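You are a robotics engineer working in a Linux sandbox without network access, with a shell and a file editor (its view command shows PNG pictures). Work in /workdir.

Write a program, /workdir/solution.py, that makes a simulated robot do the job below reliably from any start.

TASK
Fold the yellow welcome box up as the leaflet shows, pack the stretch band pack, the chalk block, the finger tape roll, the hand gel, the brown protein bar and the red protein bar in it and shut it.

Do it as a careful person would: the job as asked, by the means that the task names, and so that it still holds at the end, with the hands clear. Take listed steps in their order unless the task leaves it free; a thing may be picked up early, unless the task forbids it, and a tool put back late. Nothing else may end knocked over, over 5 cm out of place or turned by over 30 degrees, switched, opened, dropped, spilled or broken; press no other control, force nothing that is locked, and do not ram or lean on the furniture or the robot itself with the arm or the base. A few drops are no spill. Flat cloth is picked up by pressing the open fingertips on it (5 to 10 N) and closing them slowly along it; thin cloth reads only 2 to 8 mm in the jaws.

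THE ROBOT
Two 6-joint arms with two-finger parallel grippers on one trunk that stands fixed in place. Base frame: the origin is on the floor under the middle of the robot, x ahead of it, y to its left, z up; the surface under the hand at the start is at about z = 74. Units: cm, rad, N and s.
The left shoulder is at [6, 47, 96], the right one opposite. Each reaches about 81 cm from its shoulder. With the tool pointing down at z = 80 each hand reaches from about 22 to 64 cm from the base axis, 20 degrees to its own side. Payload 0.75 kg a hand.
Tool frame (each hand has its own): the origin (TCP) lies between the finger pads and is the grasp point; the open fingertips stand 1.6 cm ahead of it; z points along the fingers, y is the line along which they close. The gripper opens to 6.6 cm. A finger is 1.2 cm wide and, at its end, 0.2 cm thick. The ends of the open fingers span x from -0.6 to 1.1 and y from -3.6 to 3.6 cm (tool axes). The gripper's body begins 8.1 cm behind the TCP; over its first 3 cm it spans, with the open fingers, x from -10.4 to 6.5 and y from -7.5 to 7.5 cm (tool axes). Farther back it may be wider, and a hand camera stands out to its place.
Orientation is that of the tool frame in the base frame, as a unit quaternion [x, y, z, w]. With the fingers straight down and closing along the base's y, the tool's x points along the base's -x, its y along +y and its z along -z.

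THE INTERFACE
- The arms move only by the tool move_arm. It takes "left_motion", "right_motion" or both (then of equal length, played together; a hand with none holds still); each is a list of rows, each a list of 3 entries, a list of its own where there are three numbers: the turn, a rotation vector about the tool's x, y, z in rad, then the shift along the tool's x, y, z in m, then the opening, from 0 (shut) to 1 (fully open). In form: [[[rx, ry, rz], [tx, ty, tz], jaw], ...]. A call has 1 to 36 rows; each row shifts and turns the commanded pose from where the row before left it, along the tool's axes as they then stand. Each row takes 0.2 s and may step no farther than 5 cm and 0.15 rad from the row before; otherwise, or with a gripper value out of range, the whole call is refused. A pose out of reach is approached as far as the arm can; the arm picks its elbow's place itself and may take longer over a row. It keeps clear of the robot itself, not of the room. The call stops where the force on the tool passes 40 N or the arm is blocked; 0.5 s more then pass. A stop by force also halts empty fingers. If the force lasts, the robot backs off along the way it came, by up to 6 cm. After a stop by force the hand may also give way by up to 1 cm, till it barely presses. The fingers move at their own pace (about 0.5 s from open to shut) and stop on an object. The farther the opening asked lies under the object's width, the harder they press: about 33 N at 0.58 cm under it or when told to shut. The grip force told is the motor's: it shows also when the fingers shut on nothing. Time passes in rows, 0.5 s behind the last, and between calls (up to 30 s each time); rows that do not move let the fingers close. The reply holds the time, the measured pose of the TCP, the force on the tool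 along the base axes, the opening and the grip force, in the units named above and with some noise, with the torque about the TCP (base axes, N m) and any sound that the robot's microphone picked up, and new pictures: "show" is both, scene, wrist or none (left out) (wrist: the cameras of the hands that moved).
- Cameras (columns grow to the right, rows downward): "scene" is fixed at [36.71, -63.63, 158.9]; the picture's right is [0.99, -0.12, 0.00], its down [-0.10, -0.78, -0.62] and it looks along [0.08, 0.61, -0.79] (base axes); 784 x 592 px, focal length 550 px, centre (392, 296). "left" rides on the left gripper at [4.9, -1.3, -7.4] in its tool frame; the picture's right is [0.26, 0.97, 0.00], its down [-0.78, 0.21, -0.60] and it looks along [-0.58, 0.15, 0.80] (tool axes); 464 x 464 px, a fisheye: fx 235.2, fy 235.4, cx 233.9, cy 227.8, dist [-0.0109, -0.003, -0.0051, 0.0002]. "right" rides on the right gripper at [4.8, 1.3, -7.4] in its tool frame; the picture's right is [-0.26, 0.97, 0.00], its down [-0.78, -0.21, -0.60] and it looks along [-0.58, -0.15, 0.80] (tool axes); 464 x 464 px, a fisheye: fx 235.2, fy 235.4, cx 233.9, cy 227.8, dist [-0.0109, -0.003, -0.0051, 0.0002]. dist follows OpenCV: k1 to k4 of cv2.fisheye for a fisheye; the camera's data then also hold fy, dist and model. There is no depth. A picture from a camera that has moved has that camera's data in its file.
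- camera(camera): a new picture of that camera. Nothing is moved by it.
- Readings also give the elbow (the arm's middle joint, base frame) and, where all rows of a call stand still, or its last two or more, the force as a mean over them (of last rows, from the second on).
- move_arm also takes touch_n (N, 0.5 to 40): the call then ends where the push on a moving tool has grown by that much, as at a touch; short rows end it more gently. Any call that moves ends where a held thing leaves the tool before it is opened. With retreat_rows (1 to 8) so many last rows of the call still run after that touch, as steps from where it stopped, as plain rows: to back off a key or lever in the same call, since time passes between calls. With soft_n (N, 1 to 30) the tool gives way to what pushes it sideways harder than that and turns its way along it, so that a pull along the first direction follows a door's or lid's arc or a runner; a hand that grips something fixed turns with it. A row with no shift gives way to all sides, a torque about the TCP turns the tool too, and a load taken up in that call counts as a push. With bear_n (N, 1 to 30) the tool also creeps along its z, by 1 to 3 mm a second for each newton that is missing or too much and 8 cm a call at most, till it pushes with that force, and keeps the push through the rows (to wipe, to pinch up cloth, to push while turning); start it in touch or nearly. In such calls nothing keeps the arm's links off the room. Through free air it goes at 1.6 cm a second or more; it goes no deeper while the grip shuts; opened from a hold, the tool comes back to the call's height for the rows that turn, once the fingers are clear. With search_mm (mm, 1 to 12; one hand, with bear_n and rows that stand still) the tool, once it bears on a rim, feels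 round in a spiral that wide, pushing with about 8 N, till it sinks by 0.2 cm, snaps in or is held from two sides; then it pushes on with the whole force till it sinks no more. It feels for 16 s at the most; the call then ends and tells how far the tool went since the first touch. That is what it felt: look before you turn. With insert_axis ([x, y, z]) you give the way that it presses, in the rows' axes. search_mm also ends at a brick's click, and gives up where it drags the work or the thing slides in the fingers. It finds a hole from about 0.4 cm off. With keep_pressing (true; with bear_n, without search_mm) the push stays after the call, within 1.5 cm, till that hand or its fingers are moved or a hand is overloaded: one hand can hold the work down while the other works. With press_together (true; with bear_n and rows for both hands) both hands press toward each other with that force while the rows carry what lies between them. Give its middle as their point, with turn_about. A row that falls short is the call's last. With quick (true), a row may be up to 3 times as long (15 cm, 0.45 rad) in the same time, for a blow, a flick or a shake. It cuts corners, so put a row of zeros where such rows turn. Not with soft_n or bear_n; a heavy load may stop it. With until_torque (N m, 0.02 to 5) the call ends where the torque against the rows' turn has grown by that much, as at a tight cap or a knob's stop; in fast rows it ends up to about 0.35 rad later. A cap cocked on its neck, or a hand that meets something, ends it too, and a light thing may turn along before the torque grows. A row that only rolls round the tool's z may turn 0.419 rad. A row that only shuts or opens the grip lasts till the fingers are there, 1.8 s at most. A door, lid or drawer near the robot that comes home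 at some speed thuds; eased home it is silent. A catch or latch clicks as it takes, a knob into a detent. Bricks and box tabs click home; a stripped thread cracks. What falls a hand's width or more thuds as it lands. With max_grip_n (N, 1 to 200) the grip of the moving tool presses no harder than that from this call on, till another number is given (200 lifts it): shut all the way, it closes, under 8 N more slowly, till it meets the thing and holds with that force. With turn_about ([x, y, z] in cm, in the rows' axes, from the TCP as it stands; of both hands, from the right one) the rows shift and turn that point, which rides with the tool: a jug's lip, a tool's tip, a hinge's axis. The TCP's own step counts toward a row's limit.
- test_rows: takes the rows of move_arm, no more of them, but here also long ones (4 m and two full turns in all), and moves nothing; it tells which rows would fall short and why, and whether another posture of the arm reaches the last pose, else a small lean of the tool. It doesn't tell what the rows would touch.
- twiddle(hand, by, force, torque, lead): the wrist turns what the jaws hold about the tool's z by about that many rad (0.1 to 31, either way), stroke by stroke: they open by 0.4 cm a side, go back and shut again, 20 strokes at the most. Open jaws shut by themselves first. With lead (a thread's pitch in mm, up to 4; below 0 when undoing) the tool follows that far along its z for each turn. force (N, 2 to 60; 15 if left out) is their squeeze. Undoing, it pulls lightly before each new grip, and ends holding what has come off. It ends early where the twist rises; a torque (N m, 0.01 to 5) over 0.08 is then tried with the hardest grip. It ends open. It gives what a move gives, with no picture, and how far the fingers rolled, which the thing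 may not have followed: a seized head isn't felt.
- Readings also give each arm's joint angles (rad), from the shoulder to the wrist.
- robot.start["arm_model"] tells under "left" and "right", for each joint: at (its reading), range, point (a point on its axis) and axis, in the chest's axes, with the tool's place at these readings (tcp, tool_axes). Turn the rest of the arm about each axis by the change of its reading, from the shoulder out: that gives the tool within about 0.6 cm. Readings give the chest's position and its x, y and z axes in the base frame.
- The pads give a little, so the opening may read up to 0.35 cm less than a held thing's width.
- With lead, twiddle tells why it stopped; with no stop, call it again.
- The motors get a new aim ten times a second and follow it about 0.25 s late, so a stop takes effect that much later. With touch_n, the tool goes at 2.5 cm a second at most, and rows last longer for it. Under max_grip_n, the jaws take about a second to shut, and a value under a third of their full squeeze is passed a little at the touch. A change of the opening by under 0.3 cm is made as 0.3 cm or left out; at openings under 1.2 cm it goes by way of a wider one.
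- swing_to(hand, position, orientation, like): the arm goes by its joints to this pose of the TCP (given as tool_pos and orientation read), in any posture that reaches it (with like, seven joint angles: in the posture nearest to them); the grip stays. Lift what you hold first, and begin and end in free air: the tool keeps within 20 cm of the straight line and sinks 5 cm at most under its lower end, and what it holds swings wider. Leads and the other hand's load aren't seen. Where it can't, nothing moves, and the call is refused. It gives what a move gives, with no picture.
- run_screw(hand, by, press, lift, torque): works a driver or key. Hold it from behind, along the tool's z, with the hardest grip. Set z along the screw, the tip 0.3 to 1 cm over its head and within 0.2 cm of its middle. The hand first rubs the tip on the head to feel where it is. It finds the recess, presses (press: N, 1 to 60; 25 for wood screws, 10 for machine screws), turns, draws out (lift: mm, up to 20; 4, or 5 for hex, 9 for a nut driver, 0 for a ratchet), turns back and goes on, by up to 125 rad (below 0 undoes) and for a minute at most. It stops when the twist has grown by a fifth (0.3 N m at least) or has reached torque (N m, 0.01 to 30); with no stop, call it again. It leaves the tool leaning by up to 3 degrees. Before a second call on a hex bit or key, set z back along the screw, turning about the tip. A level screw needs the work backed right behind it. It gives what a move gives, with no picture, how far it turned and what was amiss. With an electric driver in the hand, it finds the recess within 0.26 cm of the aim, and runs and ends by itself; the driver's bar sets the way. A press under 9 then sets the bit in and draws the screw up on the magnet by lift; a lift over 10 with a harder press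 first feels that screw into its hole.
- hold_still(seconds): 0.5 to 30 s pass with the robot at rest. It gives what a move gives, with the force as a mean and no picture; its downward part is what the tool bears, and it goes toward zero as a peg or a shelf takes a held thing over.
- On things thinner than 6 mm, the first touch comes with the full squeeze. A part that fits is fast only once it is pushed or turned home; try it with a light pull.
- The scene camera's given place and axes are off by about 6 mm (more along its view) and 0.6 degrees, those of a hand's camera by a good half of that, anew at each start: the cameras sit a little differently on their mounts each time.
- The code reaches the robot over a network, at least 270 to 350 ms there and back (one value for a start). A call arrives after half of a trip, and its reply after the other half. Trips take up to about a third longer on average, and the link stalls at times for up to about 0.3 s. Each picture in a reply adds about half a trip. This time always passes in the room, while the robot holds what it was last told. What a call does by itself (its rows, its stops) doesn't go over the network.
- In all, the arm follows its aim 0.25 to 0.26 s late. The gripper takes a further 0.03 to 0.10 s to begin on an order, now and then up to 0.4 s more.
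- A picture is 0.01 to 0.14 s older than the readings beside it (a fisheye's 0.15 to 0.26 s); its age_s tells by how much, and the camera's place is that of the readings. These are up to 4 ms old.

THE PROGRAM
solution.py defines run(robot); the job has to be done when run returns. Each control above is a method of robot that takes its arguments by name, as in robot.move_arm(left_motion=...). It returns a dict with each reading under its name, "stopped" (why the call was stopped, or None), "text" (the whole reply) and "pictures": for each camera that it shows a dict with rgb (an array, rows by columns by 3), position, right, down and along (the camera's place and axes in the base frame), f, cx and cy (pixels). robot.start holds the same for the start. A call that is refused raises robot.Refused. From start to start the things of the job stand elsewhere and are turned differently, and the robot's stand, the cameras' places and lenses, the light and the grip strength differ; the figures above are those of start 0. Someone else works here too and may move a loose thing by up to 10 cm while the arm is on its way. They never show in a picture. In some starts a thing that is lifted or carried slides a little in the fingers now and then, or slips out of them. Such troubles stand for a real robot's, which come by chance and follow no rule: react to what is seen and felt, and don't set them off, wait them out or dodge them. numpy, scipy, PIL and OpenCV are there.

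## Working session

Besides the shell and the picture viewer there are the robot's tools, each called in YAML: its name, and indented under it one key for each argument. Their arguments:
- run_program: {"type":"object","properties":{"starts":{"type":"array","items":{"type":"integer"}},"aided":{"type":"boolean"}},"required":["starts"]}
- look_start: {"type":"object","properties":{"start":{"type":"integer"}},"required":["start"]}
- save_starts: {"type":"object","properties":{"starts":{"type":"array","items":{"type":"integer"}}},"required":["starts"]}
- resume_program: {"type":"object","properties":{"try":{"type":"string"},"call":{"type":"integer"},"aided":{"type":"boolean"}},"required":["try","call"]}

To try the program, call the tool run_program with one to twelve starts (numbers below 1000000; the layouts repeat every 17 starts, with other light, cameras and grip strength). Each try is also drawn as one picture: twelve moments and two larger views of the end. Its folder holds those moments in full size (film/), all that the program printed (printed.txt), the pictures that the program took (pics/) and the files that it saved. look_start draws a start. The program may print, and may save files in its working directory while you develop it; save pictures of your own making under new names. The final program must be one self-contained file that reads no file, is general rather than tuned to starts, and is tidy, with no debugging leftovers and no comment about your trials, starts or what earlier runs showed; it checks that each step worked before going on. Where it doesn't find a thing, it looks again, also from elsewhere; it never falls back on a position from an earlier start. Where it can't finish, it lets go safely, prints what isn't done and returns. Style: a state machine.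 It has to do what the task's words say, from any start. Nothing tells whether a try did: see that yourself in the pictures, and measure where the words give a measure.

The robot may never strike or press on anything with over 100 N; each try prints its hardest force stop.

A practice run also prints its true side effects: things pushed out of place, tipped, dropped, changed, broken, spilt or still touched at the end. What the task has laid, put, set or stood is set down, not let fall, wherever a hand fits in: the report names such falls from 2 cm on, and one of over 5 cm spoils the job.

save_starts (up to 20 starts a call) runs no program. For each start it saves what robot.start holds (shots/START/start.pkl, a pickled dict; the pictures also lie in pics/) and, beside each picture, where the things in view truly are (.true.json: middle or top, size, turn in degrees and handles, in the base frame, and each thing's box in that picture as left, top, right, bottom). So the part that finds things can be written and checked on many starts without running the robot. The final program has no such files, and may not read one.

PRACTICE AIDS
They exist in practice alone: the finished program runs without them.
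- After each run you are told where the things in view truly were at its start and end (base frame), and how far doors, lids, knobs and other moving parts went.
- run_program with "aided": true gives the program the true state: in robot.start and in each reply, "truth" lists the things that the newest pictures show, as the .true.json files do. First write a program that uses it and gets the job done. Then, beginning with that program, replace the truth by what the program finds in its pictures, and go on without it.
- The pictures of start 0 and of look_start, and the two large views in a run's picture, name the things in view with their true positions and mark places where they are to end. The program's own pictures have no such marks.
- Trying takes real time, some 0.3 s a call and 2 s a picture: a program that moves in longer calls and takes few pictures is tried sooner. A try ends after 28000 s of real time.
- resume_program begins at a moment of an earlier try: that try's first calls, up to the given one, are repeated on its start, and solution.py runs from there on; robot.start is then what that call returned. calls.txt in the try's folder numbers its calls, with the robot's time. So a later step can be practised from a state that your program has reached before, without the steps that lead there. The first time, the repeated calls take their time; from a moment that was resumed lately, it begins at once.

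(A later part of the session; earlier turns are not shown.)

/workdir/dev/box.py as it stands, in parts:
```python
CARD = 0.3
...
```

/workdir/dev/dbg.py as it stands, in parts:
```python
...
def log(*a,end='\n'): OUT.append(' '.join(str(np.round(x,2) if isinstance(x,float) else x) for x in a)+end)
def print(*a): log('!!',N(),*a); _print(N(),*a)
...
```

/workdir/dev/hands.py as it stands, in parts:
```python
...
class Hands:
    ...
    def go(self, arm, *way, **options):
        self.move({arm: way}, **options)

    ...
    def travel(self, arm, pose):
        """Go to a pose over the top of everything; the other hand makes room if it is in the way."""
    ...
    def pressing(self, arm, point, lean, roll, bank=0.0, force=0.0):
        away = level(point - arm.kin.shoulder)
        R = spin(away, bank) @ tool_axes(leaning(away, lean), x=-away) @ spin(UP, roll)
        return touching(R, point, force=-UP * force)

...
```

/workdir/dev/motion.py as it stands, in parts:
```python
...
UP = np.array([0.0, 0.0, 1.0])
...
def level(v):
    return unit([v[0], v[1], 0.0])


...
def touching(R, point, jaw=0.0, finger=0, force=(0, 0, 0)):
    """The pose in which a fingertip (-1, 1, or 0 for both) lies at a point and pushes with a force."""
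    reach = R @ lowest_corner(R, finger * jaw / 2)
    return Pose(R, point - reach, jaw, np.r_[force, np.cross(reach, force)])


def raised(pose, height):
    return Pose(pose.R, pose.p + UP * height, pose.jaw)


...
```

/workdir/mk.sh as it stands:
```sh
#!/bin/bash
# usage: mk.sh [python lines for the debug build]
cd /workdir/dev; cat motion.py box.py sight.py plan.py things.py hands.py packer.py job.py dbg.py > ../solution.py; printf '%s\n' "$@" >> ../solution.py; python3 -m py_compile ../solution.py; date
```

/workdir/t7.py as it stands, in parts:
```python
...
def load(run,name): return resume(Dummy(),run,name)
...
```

```bash
cd /workdir && sed -n '/MARK crease_lid_flaps2 /,/MARK crease_lid_flaps4/p' runs/059_start0/dbg.txt | cut -c1-170 | head -40; sed -n '/MARK pack /,$p' runs/059_start0/dbg.txt | cut -c1-190
```

```text
== MARK crease_lid_flaps2 #233 t=609
#233   choose set_to_work [0, 10, 40, -1, 12, 46, 0, 15] [1.32 1.52] 1.2s
#237 set_to_work l d [0.3  0.34 0.12] F [ 0. -4. 20.] op 0.00 
#238 set_to_work l d [0.32 0.39 0.11] F [ 2. -4. 27.] op 0.00 
#239   V [43.12  6.53] 1.9 q 0.93 {} T 43.0 6.8 2/0 fbe=89 nbe=89 ns=89 tuck=66
#240 start_flap r d [-0.28  0.05 -0.12] F [-10.  -5.   4.] op 6.58 
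#241 start_flap r d [ 0.03 -0.06  0.09] F [19.  5. -2.] op 6.60 
#242 start_flap r d [-0.24 -0.24 -0.  ] F [23.  6.  7.] op 6.60 l d [1.91 1.27 0.12] F [ 1. -4. 29.] op 0.00 
#243 start_flap r d [-3.22  1.86 -1.4 ] F [10.  4. -4.] op 6.58 
#244 start_flap r d [ 0.02 -0.17 -0.08] F [-11.  -3.   3.] op 6.58 l d [0.48 0.53 0.11] F [ 1. -3. 29.] op 0.00 
#246   V [42.61  6.49] 0.9 q 0.91 {} T 42.5 6.7 1/0 fbe=89 nbe=89 ns=89 nw=1 tuck=66
#247 start_flap r d [-0.02  0.    0.08] F [ 2. -0.  2.] op 6.58 
#248 start_flap r d [ 0.03 -0.22  0.1 ] F [16.  2. -2.] op 6.60 
#249 start_flap r d [-0.56 -0.35  0.02] F [24.  4.  8.] op 6.60 l d [2.42 1.62 0.13] F [ 0. -1. 28.] op 0.00 
#250 start_flap r d [-1.45 -0.44 -1.46] F [20.  2. -6.] op 6.60 
#251 start_flap r d [-0.05 -0.18  0.  ] F [-11.  -4.   3.] op 6.58 l d [0.5  0.57 0.12] F [ 0. -1. 30.] op 0.00 
#253   V [41.    6.59] -0.7 q 0.93 {} T 40.9 6.8 0/0 fbe=89 nbe=89 ns=89 nw=1 tuck=66
#254 start_flap r d [-0.03  0.04  0.17] F [ 1. -0.  2.] op 6.58 
#255 start_flap r d [ 0.02 -0.24  0.11] F [16.  4. -2.] op 6.60 
#256 start_flap r d [-0.76 -0.45  0.01] F [22.  1.  9.] op 6.61 l d [2.91 1.91 0.12] F [ 0. -2. 29.] op 0.00 
#257 start_flap r d [-2.27 -0.27 -1.65] F [18.  1. -5.] op 6.60 
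#258 start_flap r d [-0.1  -0.35  0.04] F [-8. -4.  2.] op 6.58 l d [0.21 0.48 0.12] F [-1.  0. 32.] op 0.00 
#260   V [38.68  7.03] -2.8 q 0.92 {} T 38.5 7.3 -3/0 fbe=89 nbe=89 ns=89 nw=1 tuck=66
!! #260 crease_lid_flaps: the box has moved
#265   V [38.71  7.18] -3.5 q 1.0 1.0 {'far wing': 0} T 38.5 7.3 -3/0 fbe=89 fs=89 nbe=89 nw=1 tuck=66
== MARK crease_lid_flaps3 #265 t=678
#265   choose drag [10, -30] [1.81] 0.0s
#266   choose drag [10, -30] [3.74] 0.0s
#268   V [38.59  6.98] -3.0 q 0.92 {} T 38.5 7.3 -3/0 ffe=90 front=90 inner=89 nfe=90 ns=89 rim=90 tuck=66
#269 drag l d [-0.24 -0.08 -0.02] F [-5.  6.  3.] op 0.00 r d [-0.07 -0.03  0.25] F [-3. -4.  2.] op 0.00 
#270 drag l d [-0.07 -0.25  0.11] F [-2.  2.  6.] op 0.00 r d [-0.11 -0.01  0.07] F [-0. -1.  4.] op 0.00 
#271 drag l d [-0.02  0.17  0.09] F [-8.  5.  8.] op 0.00 r d [-0.19 -0.12  0.03] F [-8. -4.  8.] op 0.00 
#272 drag l d [-0.06  0.04 -0.13] F [ 7. -8. -1.] op 0.00 r d [-0.1   0.02  0.08] F [ 6.  5. -2.] op 0.00 
#274   V [43.09  7.15] -2.2 q 0.98 {} T 42.9 7.2 -1/0 fbe=89 ffe=90 fs=89 front=90 inner=89 nfe=90 ns=89 rim=90
#274   choose set_to_work [-1.8, 10, 30, 1, 12, 40, 0, 0] [1.51 1.67] 0.2s
#277 set_to_work l d [-0.33  0.1   0.11] F [ 4. -7. 18.] op 0.00 
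#278 set_to_work l d [-0.32  0.11  0.11] F [  9. -19.  25.] op 0.00 
#279   V [43.16  6.86] -1.8 q 0.95 {} T 42.9 7.2 -1/0 fbe=89 nbe=89 ns=89 nw=1 tuck=66
#280 start_flap r d [-0.16 -0.08  0.1 ] F [-12.  -5.   2.] op 6.59 
#281 start_flap r d [-0.12 -0.22  0.02] F [16.  5. -3.] op 6.60 
== MARK pack #339 t=886
#341   I stretc (array([49.9 , 33.14, 74.  ]), 179, 0.3) T ([49.8, 33.3, 75.0], 0.0, 0)
#343   I stretc (array([49.89, 33.22, 74.  ]), 179, 0.2) T ([49.8, 33.3, 75.0], 0.0, 0)
#343   choose carry [180, 0, 0] [0.61] 0.0s
#345   I stretc (array([49.85, 33.16, 74.  ]), 180, 0.1) T ([49.8, 33.3, 75.0], 0.0, 0)
#346 lower l d [-0.12  0.31  0.12] F [2. 0. 2.] op 6.10 
#349 lower l d [ 0.15 -0.12  0.  ] F [-0. -1.  2.] op 6.10 
#350 carry l d [ 0.02 -0.05 -0.27] F [-1.  0.  2.] op 4.54 
#352   V [41.65  4.48] -0.3 q 0.83 {} T 41.7 4.4 -1/0 back=38 fbe=90 front=90 inner=89 nbe=90 nfe=90 ns=89 rim=90
#353 lower l d [-0.25  0.1  -0.05] F [ 2. -1.  2.] op 4.54 
#356 lower l d [0.32 0.16 0.06] F [ 1. -2.  1.] op 4.54 
#357 put_down l d [0.31 0.18 0.01] F [ 0. -1.  2.] op 5.23 
#358 put_down l d [ 0.1   0.46 -0.19] F [-1. -0. -4.] op 6.60 
== MARK pack2 #359 t=920
#359   I chalk  (array([46.55, 23.5 , 74.  ]), 26, 0.1) T ([46.4, 23.7, 75.1], -64.0, 0)
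#361   I chalk  (array([46.55, 23.59, 74.  ]), 25, 0.1) T ([46.4, 23.7, 75.1], -64.0, 0)
#361   choose carry [270, 0, 15] [-0.08] 0.1s
#363   I chalk  (array([46.55, 23.58, 74.  ]), 25, 0.2) T ([46.4, 23.7, 75.1], -64.0, 0)
#364 lower l d [-0.28  0.08  0.24] F [-6.  2.  2.] op 6.60 
#367 lower l d [ 0.01  0.19 -0.11] F [-6.  3.  3.] op 6.60 
#368 carry l d [ 0.09  0.04 -0.08] F [-4.  2.  2.] op 5.14 
#370   V [41.89  4.62] -1.3 q 0.55 0.06 {} T 41.7 4.4 -1/0 back=38 fbe=90 ffe=90 fs=89 front=90 inner=89 nbe=90 rim=90
#371 lower l d [-0.4   0.22 -0.16] F [-9.  9.  1.] op 5.14 
#374 lower l d [-0.12  0.14 -0.03] F [-9. 10.  3.] op 5.14 
#375 put_down l d [ 0.09  0.12 -0.02] F [-8.  9.  2.] op 5.84 
#376 put_down l d [-0.2   0.04 -0.15] F [  9. -11.  -2.] op 6.60 
== MARK pack3 #377 t=953
#377   I finger None T ([63.5, 34.5, 75.2], -74.0, 0)
#379   I finger (array([63.74, 34.23, 74.  ]), 144, 0.6) T ([63.5, 34.5, 75.2], -74.0, 0)
#381   I finger (array([63.68, 34.34, 74.  ]), 93, 0.5) T ([63.5, 34.5, 75.2], -74.0, 0)
#381   choose carry [255, 0, 10] [0.04] 0.5s
#383   I finger (array([63.7 , 34.31, 74.  ]), 39, 0.5) T ([63.5, 34.5, 75.2], -74.0, 0)
#384 lower l d [-0.12  0.25  0.01] F [-10.   3.   1.] op 6.60 
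#387 lower l d [-0.2  -0.13 -0.12] F [-10.   2.   2.] op 6.60 
#388 carry l d [-0.07 -0.06 -0.14] F [-9.  2.  2.] op 4.90 
#390   V [41.58  4.4 ] -1.8 q 0.64 {} T 41.7 4.4 -1/0 ffe=90 front=90 inner=89 nbe=90 nfe=90 ns=89 rim=90 tuck=66
#391 lower l d [-0.19  0.3   0.16] F [-4.  6.  2.] op 4.90 
#393 lower l d [-0.07  0.04 -0.03] F [-5.  6.  3.] op 4.90 
#394 put_down l d [-0.03 -0.02 -0.03] F [-4.  5.  2.] op 5.60 
#395 put_down l d [-0.02  0.09  0.08] F [ 4. -5. -4.] op 6.60 
== MARK pack4 #396 t=987
#396   I hand g (array([56.43, 26.11, 74.  ]), 158, 0.6) T ([57.1, 26.1, 75.0], -20.0, 0)
#398   I hand g (array([56.43, 26.23, 74.  ]), 159, 0.1) T ([57.1, 26.1, 75.0], -20.0, 0)
#398   choose carry [180, 0, 10] [-0.11] 0.1s
#400   I hand g (array([56.4 , 26.21, 74.  ]), 160, 0.2) T ([57.1, 26.1, 75.0], -20.0, 0)
#401 lower l d [-0.14  0.35 -0.12] F [-8.  4.  1.] op 4.80 
#404 lower l d [0.03 0.08 0.21] F [-8.  3.  2.] op 4.80 
#405 carry l d [0.22 0.13 0.24] F [-7.  2.  2.] op 0.07 
!! #405 pack: the jaws miss the hand gel
#406 put_down l d [0.34 0.08 0.23] F [-4.  1.  2.] op 0.74 
#407 put_down l d [-0.14  0.26 -0.12] F [ 9. -4. -3.] op 6.59 
#411   V [41.82  4.61] -2.8 q 0.78 {} T 41.7 4.4 -1/0 back=38 fbe=90 ffe=90 fs=89 front=90 inner=89 rim=90 tuck=66
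== MARK pack5 #411 t=1015
#413   I hand g (array([57.9 , 19.38, 74.  ]), 159, 0.7) T ([58.6, 19.2, 75.0], -22.0, 0)
#415   I hand g (array([57.95, 19.36, 74.  ]), 157, 0.2) T ([58.6, 19.2, 75.0], -22.0, 0)
#415   choose carry [180, 0, 10] [-0.11] 0.0s
#417   I hand g (array([57.93, 19.36, 74.  ]), 157, 0.2) T ([58.6, 19.2, 75.0], -22.0, 0)
#418 lower l d [-0.36 -0.    0.02] F [-10.   5.   2.] op 4.79 
#421 lower l d [-0.03 -0.03 -0.03] F [-10.   5.   2.] op 4.79 
#422 carry l d [ 0.   -0.04 -0.03] F [-9.  5.  2.] op 3.34 
!! #423 STOP stopped in row 6 (left hand): the held thing left the tool; the commanded pose is now the measured one
!! #423 pack: an arm was stopped
#427 lower l d [ 0.09  0.5  -0.32] F [-9.  5.  2.] op 0.00 
#430 lower l d [ 0.43 -0.24  1.37] F [-10.   4.  11.] op 0.00 
#431 put_down l d [ 0.57 -0.28  1.36] F [-7.  3. 10.] op 0.54 
#432 put_down l d [-0.11  0.32 -0.19] F [ 3. -1. -1.] op 6.60 
#436   V [41.77  4.62] -2.6 q 0.79 {} T 41.7 4.4 -1/0 back=38 fbe=90 ffe=90 fs=89 front=90 inner=89 rim=90 tuck=66
== MARK pack6 #436 t=1057
#438   I hand g (array([56.74, 19.45, 74.  ]), 6, 1.0) T ([57.5, 19.8, 75.0], 7.0, 0)
#440   I hand g (array([56.83, 19.64, 74.  ]), 7, 0.2) T ([57.5, 19.8, 75.0], 7.0, 0)
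#440   choose carry [0, 0, 10] [-0.11] 0.1s
#442   I hand g (array([56.82, 19.51, 74.  ]), 6, 0.2) T ([57.5, 19.8, 75.0], 7.0, 0)
#443 lower l d [-0.04  0.13 -0.02] F [-8.  5.  0.] op 4.84 
#446 lower l d [-0.12  0.06  0.09] F [-8.  5.  2.] op 4.84 
#447 carry l d [0.01 0.05 0.1 ] F [-7.  4.  2.] op 3.35 
#449   V [41.79  4.57] -1.8 q 0.68 {} T 41.7 4.4 -1/0 fbe=90 ffe=90 fs=89 front=90 inner=89 nfe=90 rim=90 tuck=66
#450 lower l d [ 0.02  0.18 -0.2 ] F [-7.  6.  0.] op 3.35 
#453 lower l d [-0.05 -0.25  0.38] F [-7.  7.  4.] op 3.36 
#454 put_down l d [-0.02 -0.2   0.16] F [-7.  6.  3.] op 4.06 
#455 put_down l d [-0.19  0.06 -0.22] F [ 2.  0. -4.] op 6.55 
== MARK pack7 #456 t=1092
#456   I brown  (array([32.68, 22.77, 74.  ]), 176, 0.6) T ([32.9, 22.7, 74.9], -3.0, 0)
#458   I brown  (array([32.72, 22.69, 74.  ]), 176, 0.4) T ([32.9, 22.7, 74.9], -3.0, 0)
#458   choose carry [180, 0, 10] [2.14] 0.0s
#460   I brown  (array([33.  , 22.57, 74.  ]), 176, 0.5) T ([32.9, 22.7, 74.9], -3.0, 0)
#461 lower l d [0.12 0.03 0.02] F [0. 1. 2.] op 4.55 
#463 lower l d [-0.08 -0.03  0.08] F [-3.  3.  3.] op 4.55 
#464 carry l d [ 0.13 -0.09  0.06] F [-4.  3.  2.] op 3.07 
#466   V [41.9   4.58] -1.4 q 0.86 {} T 41.7 4.3 -1/0 back=38 fbe=90 fs=89 front=90 inner=89 nbe=90 ns=89 rim=90
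#467 lower l d [ 0.08  0.4  -0.19] F [-8. 10.  1.] op 3.07 
#470 lower l d [ 0.02 -0.05  0.15] F [-8.  9.  3.] op 3.07 
#471 put_down l d [ 0.06 -0.08  0.03] F [-6.  7.  2.] op 3.77 
#472 put_down l d [-0.09 -0.04 -0.13] F [ 5. -5. -2.] op 6.58 
== MARK pack8 #473 t=1122
#473   I red pr (array([36.52, 33.3 , 74.  ]), 156, 0.3) T ([36.6, 33.2, 74.9], -24.0, 0)
#475   I red pr (array([36.48, 33.25, 74.  ]), 155, 0.3) T ([36.6, 33.2, 74.9], -24.0, 0)
#475   choose carry [180, 0, 5] [1.41] 0.0s
#477   I red pr (array([36.38, 33.28, 74.  ]), 155, 0.3) T ([36.6, 33.2, 74.9], -24.0, 0)
#478 lower l d [0.26 0.1  0.33] F [ 1. -1.  2.] op 4.57 
#480 lower l d [ 0.03 -0.12 -0.05] F [-3.  2.  2.] op 4.57 
#481 carry l d [ 0.08 -0.2  -0.13] F [-3.  2.  2.] op 3.07 
#483   V [41.82  4.56] -1.4 q 0.65 {} T 41.7 4.3 -1/0 ffe=90 fs=89 front=90 inner=89 nfe=90 ns=89 rim=90 tuck=66
#484 lower l d [ 0.1   0.11 -0.15] F [ 2. -1.  2.] op 3.07 
#487 lower l d [ 0.08 -0.13  0.34] F [-1. -1.  1.] op 3.07 
#488 put_down l d [ 0.04 -0.03  0.27] F [-3.  2.  2.] op 3.77 
#489 put_down l d [ 0.02 -0.23  0.07] F [-1.  0. -4.] op 6.58 
== MARK pack9 #490 t=1152
== MARK shut_lid #490 t=1152
#492   V [41.87  4.52] -1.7 q 0.85 0.94 {'back': 39} T 41.7 4.3 -1/0 back=38 fbe=90 ffe=90 fs=89 front=90 inner=89 rim=90 tuck=66
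#494   V [41.72  4.41] -1.5 q 0.75 {} T 41.7 4.3 -1/0 ffe=90 fs=89 front=90 inner=89 nfe=90 ns=89 rim=90 tuck=66
#495 tuck_lid_in l d [ 0.02 -0.07  0.07] F [-5.  3.  3.] op 6.58 
#497 tuck_lid_in r d [-0.15 -0.1   0.38] F [-4. -5.  4.] op 0.00 
#498 tuck_lid_in l d [-0.05  0.09 -0.06] F [-7.  4. -1.] op 5.05 
#499 tuck_lid_in l d [ 0.16  0.2  -0.08] F [ 1. -2.  3.] op 4.48 
#500 tuck_lid_in r d [-0.15  0.    0.16] F [-5. -4.  3.] op 6.58 
#501 tuck_lid_in r d [-0.08 -0.24  0.09] F [-5. -5.  3.] op 6.58 
#502 tuck_lid_in l d [ 0.01 -0.02 -0.04] F [ 0. -0. -4.] op 4.02 
#503 tuck_lid_in r d [-0.04  0.02  0.26] F [ 5.  3. -4.] op 6.58 
#505 press_lid l d [ 0.14 -0.    0.07] F [1. 0. 2.] op 3.01 
#506 press_lid l d [ 0.14  0.02 -0.01] F [ 3. -2. 13.] op 3.01 
== MARK check_lid #507 t=1200
#509   V [41.71  4.73] -1.3 q 0.69 0.73 {'lid': 92} T 41.6 4.8 -1/0 back=88 fbe=90 fs=89 fw=94 lid=92 nbe=90 rim=90 tuck=88
== MARK finish #509 t=1204
!! #511 The box is folded, packed and shut.
```

```bash
cd /workdir && for s in 0 18 24; do echo start $s; awk '/MARK/{m=$3} /choose set_to_work/{c=$0; sub(/.*set_to_work /,"",c)} /start_flap . d.* . d /{n++; if(n%2){x=$0; sub(/start_flap /,"",x); gsub(/op [0-9.]+/,"",x); printf "%s %s | %s", substr(m,1,12), c, x}} /start_flap/ && !/start_flap . d.* . d /{ if(n%2){x=$0; sub(/.*start_flap ./,"",x); sub(/F.*/,"",x); print " ->", x}}' runs/059_start$s/dbg.txt | sed 's/  */ /g' | cut -c1-220; done
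```

```text
start 0
crease_sides [3, 10, 25, 1, 10, 28, 30, 0] [1.64 3.13] 0.2s | #49 r d [-0.23 -0.29 -0.04] F [25. 6. 5.] l d [-0.42 -0.03 0.1 ] F [-0. -5. 34.] -> d [-0.21 -0.34 -0.05] 
crease_sides [3, 10, 25, 1, 53, 34, 60, 15] [2.11 1.84] 9.2s | #68 l d [-0.23 0.04 0.02] F [-17. 14. 22.] r d [-0.09 -0.03 0.07] F [ 6. 1. 27.] -> d [-0.44 0.12 -1.01] 
crease_rim [0, 20, 0, 1, 33, 46, 30, 15] [2.7 1.6] 3.1s | #157 l d [-0.16 0.27 -0.06] F [-9. 20. 24.] r d [-0.2 -0.11 0.14] F [ 0. -0. 27.] -> d [-0.12 -0.04 -0.1 ] 
crease_lid_f [3, 10, 0, 1, 5, 40, 0, 15] [3.18 1.75] 1.8s | #224 r d [-0.13 -0.02 -0.03] F [ -4. -14. 16.] l d [-0.04 0.17 0.14] F [ 2. -4. 31.] -> d [-0.08 0.2 0.16] 
crease_lid_f [0, 10, 40, -1, 12, 46, 0, 15] [1.32 1.52] 1.2s | #242 r d [-0.24 -0.24 -0. ] F [23. 6. 7.] l d [1.91 1.27 0.12] F [ 1. -4. 29.] -> d [-3.22 1.86 -1.4 ] 
crease_lid_f [0, 10, 40, -1, 12, 46, 0, 15] [1.32 1.52] 1.2s | #249 r d [-0.56 -0.35 0.02] F [24. 4. 8.] l d [2.42 1.62 0.13] F [ 0. -1. 28.] -> d [-1.45 -0.44 -1.46] 
crease_lid_f [0, 10, 40, -1, 12, 46, 0, 15] [1.32 1.52] 1.2s | #256 r d [-0.76 -0.45 0.01] F [22. 1. 9.] l d [2.91 1.91 0.12] F [ 0. -2. 29.] -> d [-2.27 -0.27 -1.65] 
crease_lid_f [-1.8, 10, 30, 1, 12, 40, 0, 0] [1.51 1.67] 0.2s | #282 r d [-0.16 -0.35 -0.05] F [28. 6. 6.] l d [-0.56 0.11 0.1 ] F [ 2. -10. 27.] -> d [-0.27 -0.4 -0.03] 
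crease_lid_f [1.8, 10, 35, 1, 37, 46, -60, 0] [-0.35 0.07] 6.9s | #301 r d [-0.28 -0.26 -0.02] F [-18. -8. 25.] l d [-0.31 0.2 0.12] F [ 11. -10. 24.] -> d [-0.07 -0.32 -0.31] 
start 18
crease_sides [3, 10, 30, 1, 10, 28, 30, 0] [2.11 3.13] 0.2s | #49 r d [-0.19 -0.26 -0.03] F [27. 6. 4.] l d [-0.13 -0.01 0.22] F [-2. -1. 32.] -> d [-0.21 -0.29 -0.09] 
crease_sides [3, 10, 20, 1, 53, 40, 60, 15] [1.75 1.46] 9.7s | #68 l d [-0.31 0.16 0.01] F [-17. 11. 23.] r d [-0.11 -0.12 0.22] F [ 9. 2. 24.] -> d [-0.39 0.24 -0.93] 
crease_rim [0, 20, 0, 1, 33, 46, 30, 15] [2.7 1.5] 3.2s | #215 l d [-0.25 0.07 -0.01] F [-5. 16. 20.] r d [-0.27 -0.17 0.05] F [ 1. 0. 27.] -> d [-0.2 -0.16 0.01] 
crease_lid_f [3, 10, 0, 1, 5, 40, 0, 15] [3.18 1.55] 1.6s | #280 r d [-0.3 -0.03 -0.04] F [ -2. -13. 15.] l d [-0.06 0.09 0.25] F [ 2. -4. 29.] -> d [-0.35 0.3 -0.04] 
crease_lid_f [0, 10, 40, -1, 12, 40, 0, 0] [1.19 1.51] 1.0s | #336 r d [-0.12 -0.44 0. ] F [26. 7. 7.] l d [-0.77 -0.17 0.19] F [-3. -3. 28.] -> d [-0.21 -0.5 -0.07] 
crease_lid_f [1.8, 10, 35, 1, 39, 40, 30, -15] [1.78 0.81] 8.2s | #355 r d [-0.25 -0.25 0.02] F [-20. -8. 24.] l d [-0.34 0.02 0.18] F [ 11. -10. 24.] -> d [-0.3 -0.32 -0.6 ] 
start 24
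crease_sides [3, 10, 25, 1, 10, 28, 30, 0] [1.68 3.13] 0.2s | #59 r d [-0.12 -0.26 -0. ] F [27. 6. 5.] l d [-0.34 -0.11 0.25] F [ 0. -5. 34.] -> d [-0.18 -0.26 -0.03] 
crease_sides [3, 10, 25, 1, 53, 34, 60, 15] [1.64 1.84] 6.1s | #78 l d [-0.15 0.22 0. ] F [-19. 14. 23.] r d [0.07 0.13 0.17] F [13. 7. 25.] -> d [-0.33 0.31 -0.96] 
crease_rim [0, 20, 0, 1, 33, 46, 30, 15] [2.7 1.6] 3.0s | #167 l d [-0.06 0.31 -0.06] F [-8. 19. 21.] r d [-0.06 -0.06 0.09] F [ 1. -3. 28.] -> d [-0.72 -1.81 0.42] 
crease_rim [0, 20, 0, 1, 33, 46, 30, 15] [2.7 1.6] 3.0s | #174 l d [-0.25 0.14 -0.01] F [-9. 20. 20.] r d [-0.06 -0.07 0.08] F [ 1. -3. 26.] -> d [-0.16 -0.15 -0.12] 
crease_lid_f [3, 10, 0, 1, 5, 40, 0, 15] [3.18 1.72] 1.9s | #240 r d [0.02 0.05 0.01] F [ -6. -14. 18.] l d [0.06 0.11 0.28] F [ 4. -10. 30.] -> d [-0.76 2.69 0.28] 
crease_lid_f [3, 10, 0, 1, 5, 40, 0, 15] [3.18 1.72] 1.9s | #247 r d [ 0.14 -0.26 -0.04] F [ -6. -21. 20.] l d [0.02 0.17 0.3 ] F [ 2. -3. 30.] -> d [0.14 0.14 0.03] 
crease_lid_f [0, 10, 35, -1, 12, 46, 0, 0] [1.01 0.91] 1.7s | #265 r d [-0.1 -0.29 0.03] F [26. 7. 6.] l d [0.23 0.24 0.28] F [-4. -0. 29.] -> d [-0.11 -0.3 -0.09] 
crease_lid_f [1.8, 10, 35, 1, 39, 40, 30, -15] [1.41 0.95] 8.1s | #292 r d [-0.19 -0.05 0.03] F [-17. -3. 20.] l d [-0.21 -0.03 0.15] F [ 7. -4. 24.] -> d [-0.34 -0.12 -0.64] 
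```

```bash
cd /workdir && python3 - <<'E'
import pickle,numpy as np
np.set_printoptions(precision=3,suppress=True,linewidth=200)
L=pickle.load(open('runs/059_start0/log.pkl','rb'))
print(L[0]['arm_model']['left']['range'])
for r in L[1:]:
    if r['n'] in (222,224,237,238,240,241,242,243,244,277,278,282,283,299,301): print(r['n'],np.array(r['left_joint angles']),r['left_tool_pos'],r['left_wrist_force'],r['left_torque'])
print([ (r['cal']['left'][0]) for r in L[1:] if r['n']==238])
E
```

```text
[[-3.05433, 3.05433], [-1.81514, 1.22173], [0.0, 0.0], [0.03491, 3.10669], [-3.05433, 3.05433], [-1.8326, 2.19911], [-3.05433, 3.05433]]
222 [ 1.185  1.004  0.     1.133 -0.668  0.408  0.588] [35.39, -12.27, 75.92] [3.0, -9.3, 29.8] [-0.21, -0.31, -0.06]
224 [ 1.185  1.004  0.     1.133 -0.667  0.412  0.588] [35.41, -12.21, 75.94] [2.1, -4.4, 31.3] [-0.2, -0.19, -0.07]
237 [ 1.154  1.077  0.     1.035 -0.796  0.342  0.688] [38.24, -13.88, 75.89] [0.4, -3.8, 19.8] [0.09, -0.08, 0.09]
238 [ 1.154  1.075  0.     1.035 -0.796  0.346  0.688] [38.26, -13.83, 75.88] [1.7, -4.2, 27.4] [0.01, -0.15, 0.0]
240 [ 1.154  1.075  0.     1.033 -0.78   0.349  0.684] [38.22, -13.8, 75.89] [-2.9, 3.1, 29.7] [-0.2, -0.15, -0.09]
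241 [ 1.154  1.075  0.     1.031 -0.78   0.351  0.684] [38.22, -13.8, 75.9] [-1.7, 2.5, 29.6] [-0.19, -0.16, -0.08]
242 [ 1.127  1.075  0.     1.033 -0.791  0.351  0.688] [39.83, -12.93, 75.89] [0.6, -4.3, 28.8] [0.03, -0.16, 0.18]
243 [ 1.127  1.075  0.     1.033 -0.791  0.349  0.688] [39.82, -12.92, 75.88] [0.4, -3.4, 30.6] [-0.03, -0.12, 0.08]
244 [ 1.152  1.075  0.     1.037 -0.803  0.349  0.698] [38.42, -13.68, 75.88] [1.2, -3.1, 28.8] [0.0, -0.13, 0.05]
277 [1.098 1.03  0.    1.056 0.038 0.379 0.007] [36.45, -13.14, 76.04] [3.7, -7.0, 18.2] [0.01, 0.01, -0.01]
278 [1.098 1.03  0.    1.056 0.033 0.379 0.01 ] [36.46, -13.12, 76.03] [9.0, -18.6, 25.0] [-0.08, -0.13, -0.06]
282 [1.101 1.026 0.    1.061 0.031 0.382 0.01 ] [36.22, -13.12, 76.02] [1.5, -9.7, 27.4] [-0.33, -0.2, 0.04]
283 [1.103 1.025 0.    1.061 0.031 0.384 0.01 ] [36.12, -13.12, 76.02] [2.6, -10.4, 27.5] [-0.11, 0.0, -0.02]
299 [0.986 1.077 0.    1.023 0.101 0.264 0.984] [43.81, -10.94, 75.67] [9.1, -14.1, 22.0] [-0.35, -0.02, 0.1]
301 [0.986 1.075 0.    1.025 0.082 0.264 0.998] [43.81, -10.86, 75.65] [11.0, -9.5, 23.7] [-0.38, -0.24, 0.05]
[array([ 0.014,  0.001, -0.   , -0.031, -0.016, -0.02 ])]
```

```bash
cd /workdir && cat > dev/x1.py <<'E'
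def SCRIPT(job):
    h=job.hands; L,R=h.left,h.right
    hp=h.box(0,-22,CARD)
    h.travel(R,raised(h.pressing(R,hp,25,0),0.8)); h.go(R,h.pressing(R,hp-UP*0.1,25,0,0,24),step=0.5)
    pt=h.box(-2,8,CARD); tang=np.cross(UP,level(pt-L.kin.shoulder))
    h.travel(L,raised(h.pressing(L,pt,10,0),1.5))
    for lean,roll,bank,jaw in [(l,0,0,0) for l in (3,10,20,30,40,46)]+[(l,0,15,0) for l in (10,25,34,40,46)]+[(l,0,-15,0) for l in (25,46)]+[(l,r,0,0) for r in (30,60,90) for l in (10,25,40)]+[(10,0,0,2),(25,0,0,2),(10,180*0,0,6.6)]:
        P=h.pressing(L,pt,lean,roll,bank)
        def at(f,t=0): return touching(P.R,pt-UP*0.1,jaw,force=-UP*f+tang*t)
        h.rig.go(L,raised(at(0),1.5)); h.rig.go(L,at(0),at(10),step=0.6,rest=1); p0=L.p.copy(); f0=L.force.copy()
        h.rig.go(L,at(10,9),rest=3); p1=L.p.copy(); f1=L.force.copy()
        h.rig.go(L,at(10,0),at(0),raised(at(0),1.5))
        log('RES',lean,roll,bank,jaw,'slid %.2f'%((p1-p0)@tang),'Fz %.0f %.0f'%(f0[2],f1[2]),'Ft %.1f %.1f'%(f0@tang,f1@tang))
E
./mk.sh "RESUME=('059_start18','crease_sides')" "$(cat dev/x1.py)"
```

```text
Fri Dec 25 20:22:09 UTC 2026
```

resume_program:
  try: "059_start18"
  call: 23
  aided: true

```text
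start 18: the program ran to its end; ended at 248 s after 103 calls; force stops 0; side effects: wb box lid is still touched; picture: runs/062_start18/film.png
truly, at the start (base frame, cm): yellow welcome box middle [39.5, -3.4, 74.1], turned -168.0 degrees; stretch band pack middle [46.1, 37.8, 75.0], turned -4.0 degrees; yellow welcome box inside top [39.6, -3.6, 74.3], turned -168.0 degrees; chalk block middle [45.5, 25.7, 75.1], turned -115.0 degrees; finger tape roll middle [57.6, 28.9, 75.2], turned -113.0 degrees; hand gel middle [54.5, 21.0, 75.0], turned 3.0 degrees; brown protein bar middle [34.0, 22.1, 74.9], turned 14.0 degrees; red protein bar middle [34.3, 32.2, 74.9], turned -16.0 degrees; yellow welcome box right side middle [26.4, -6.3, 74.1], turned to 0.0 degrees (shut 90.0, open 0.0); yellow welcome box back wall middle [42.0, -14.6, 74.1], turned to -0.0 degrees (shut 90.0, open 0.0); yellow welcome box front wall middle [37.1, 7.8, 74.1], turned to -0.0 degrees (shut 90.0, open 0.0); yellow welcome box right back ear middle [28.8, -17.3, 74.1], turned to 0.0 degrees (shut 90.0, open 0.0); yellow welcome box right front ear middle [24.0, 4.7, 74.1], turned to -0.0 degrees (shut 90.0, open 0.0); yellow welcome box wall top middle [36.5, 10.8, 74.1], turned to -0.0 degrees (shut 90.0, open 0.0); yellow welcome box left side middle [52.6, -0.6, 74.1], turned to 0.0 degrees (shut 90.0, open 0.0); yellow welcome box inner wall middle [35.8, 13.7, 74.1], turned to -0.0 degrees (shut 90.0, open 0.0)
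truly, at the end (base frame, cm): yellow welcome box middle [40.2, -3.2, 74.1], turned -169.0 degrees; stretch band pack middle [46.1, 37.8, 75.0], turned -4.0 degrees; yellow welcome box inside top [40.2, -3.4, 74.3], turned -169.0 degrees; chalk block middle [45.5, 25.7, 75.1], turned -115.0 degrees; finger tape roll middle [57.6, 28.9, 75.2], turned -113.0 degrees; hand gel middle [54.5, 21.0, 75.0], turned 3.0 degrees; brown protein bar middle [34.0, 22.1, 74.9], turned 14.0 degrees; red protein bar middle [34.3, 32.2, 74.9], turned -16.0 degrees; yellow welcome box lid middle [44.4, -25.2, 74.1], turned to 0.0 degrees (shut 90.0, open 0.0); yellow welcome box front wall middle [38.1, 8.0, 74.2], turned to 0.1 degrees (shut 90.0, open 0.0); yellow welcome box wall top middle [37.5, 11.0, 74.2], turned to 0.1 degrees (shut 90.0, open 0.0); yellow welcome box inner wall middle [36.9, 14.0, 74.2], turned to 0.0 degrees (shut 90.0, open 0.0); yellow welcome box lid flap middle [46.3, -35.4, 74.1], turned to 0.1 degrees (shut 90.0, open 0.0); yellow welcome box back wall middle [42.3, -14.5, 74.1], turned to -0.0 degrees (shut 90.0, open 0.0); yellow welcome box left lid wing middle [56.6, -23.2, 74.2], turned to 0.2 degrees (shut 90.0, open 0.0); yellow welcome box right lid wing middle [32.3, -27.8, 74.2], turned to 0.2 degrees (shut 90.0, open 0.0)
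truly, parts that move: yellow welcome box right side turns from 90 (shut) to 0 (open) degrees: 0 at the start, 0 to 0 on the way, 0 at the end; yellow welcome box back wall turns from 90 (shut) to 0 (open) degrees: -0 at the start, -0.1 to -0 on the way, -0 at the end; yellow welcome box front wall turns from 90 (shut) to 0 (open) degrees: -0 at the start, -0 to 0.1 on the way, 0.1 at the end; yellow welcome box right back ear turns from 90 (shut) to 0 (open) degrees: 0 at the start, 0 to 0 on the way, 0 at the end; yellow welcome box right front ear turns from 90 (shut) to 0 (open) degrees: -0 at the start, -0 to -0 on the way, 0 at the end; yellow welcome box wall top turns from 90 (shut) to 0 (open) degrees: -0 at the start, -0 to 0.1 on the way, 0.1 at the end; yellow welcome box left side turns from 90 (shut) to 0 (open) degrees: 0 at the start, 0 to 0 on the way, 0 at the end; yellow welcome box inner wall turns from 90 (shut) to 0 (open) degrees: -0 at the start, -0 to -0 on the way, 0 at the end
#51 r as the arm can: row 2 (row 2: the arm can't take that pose from this posture; short by 0.9 cm and 0.105 rad)
#52 r as the arm can: row 1 (row 1: the arm can't take that pose from this posture; short by 0.4 cm and 0.087 rad)
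#53 r as the arm can: row 1 (row 1: the arm can't take that pose from this posture; short by 0.9 cm and 0.105 rad)
#54 r as the arm can: row 1 (row 1: the arm can't take that pose from this posture; short by 0.5 cm and 0.087 rad)
#71 r as the arm can: row 3 (row 3: the arm can't take that pose from this posture; short by 0.4 cm and 0.087 rad)
#72 r as the arm can: row 1 (row 1: the arm can't take that pose from this posture; short by 0.4 cm and 0.052 rad)
#73 r as the arm can: row 1 (row 1: the arm can't take that pose from this posture; short by 1.4 cm and 0.087 rad)
#99 ar as the arm can: row 3 (row 3: the arm can't take that pose from this posture; short by 0.2 cm and 0.07 rad)
#100 far as the arm can: row 1 (row 1: the arm can't take that pose from this posture; short by 0.7 cm and 0.0 rad)
```

```bash
cd /workdir && grep -E 'RES|!!' runs/062*/dbg.txt | cut -c1-160
```

```text
RES 3 0 0 0 slid 0.01 Fz 14 14 Ft -0.4 -9.8
RES 10 0 0 0 slid 0.03 Fz 16 17 Ft 0.7 -9.9
RES 20 0 0 0 slid 0.05 Fz 16 16 Ft 0.3 -8.3
RES 30 0 0 0 slid 0.31 Fz 17 16 Ft 0.1 -8.7
RES 40 0 0 0 slid 0.58 Fz 16 14 Ft -0.5 -6.2
RES 46 0 0 0 slid 3.38 Fz 12 12 Ft 0.3 -0.5
!! #51 r as the arm can: row 2 (row 2: the arm can't take that pose from this posture; short by 0.9 cm and 0.105 rad)
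!! #52 r as the arm can: row 1 (row 1: the arm can't take that pose from this posture; short by 0.4 cm and 0.087 rad)
!! #53 r as the arm can: row 1 (row 1: the arm can't take that pose from this posture; short by 0.9 cm and 0.105 rad)
!! #54 r as the arm can: row 1 (row 1: the arm can't take that pose from this posture; short by 0.5 cm and 0.087 rad)
RES 10 0 15 0 slid 0.07 Fz -1 -0 Ft 0.0 1.1
RES 25 0 15 0 slid 0.72 Fz 12 13 Ft 1.4 -7.8
RES 34 0 15 0 slid 2.15 Fz 8 8 Ft -0.1 -5.6
RES 40 0 15 0 slid 2.79 Fz 6 6 Ft -0.1 -3.5
RES 46 0 15 0 slid 3.73 Fz 7 6 Ft -1.5 0.0
!! #71 r as the arm can: row 3 (row 3: the arm can't take that pose from this posture; short by 0.4 cm and 0.087 rad)
!! #72 r as the arm can: row 1 (row 1: the arm can't take that pose from this posture; short by 0.4 cm and 0.052 rad)
!! #73 r as the arm can: row 1 (row 1: the arm can't take that pose from this posture; short by 1.4 cm and 0.087 rad)
RES 25 0 -15 0 slid 0.22 Fz -2 -2 Ft -0.3 -0.7
RES 46 0 -15 0 slid 3.63 Fz 5 6 Ft 0.1 -0.3
RES 10 30 0 0 slid 3.85 Fz 2 1 Ft 0.2 0.1
RES 25 30 0 0 slid 2.55 Fz 3 4 Ft -0.3 -3.1
RES 40 30 0 0 slid 3.23 Fz 2 2 Ft -0.5 -0.6
RES 10 60 0 0 slid 3.75 Fz 3 2 Ft -0.1 -0.3
RES 25 60 0 0 slid 3.35 Fz 2 2 Ft -0.8 0.6
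!! #99 ar as the arm can: row 3 (row 3: the arm can't take that pose from this posture; short by 0.2 cm and 0.07 rad)
!! #100 far as the arm can: row 1 (row 1: the arm can't take that pose from this posture; short by 0.7 cm and 0.0 rad)
RES 40 60 0 0 slid 2.41 Fz 1 17 Ft 0.2 -3.3
RES 10 90 0 0 slid 1.24 Fz 12 12 Ft 0.3 -6.9
RES 25 90 0 0 slid 1.18 Fz 9 10 Ft -0.2 -6.9
RES 40 90 0 0 slid 1.05 Fz 9 10 Ft 1.3 -5.5
RES 10 0 0 2 slid 2.44 Fz 7 8 Ft 0.1 -5.1
RES 25 0 0 2 slid 1.42 Fz 10 10 Ft 0.6 -6.2
RES 10 0 0 6.6 slid 1.73 Fz 9 9 Ft 0.6 -5.8
```

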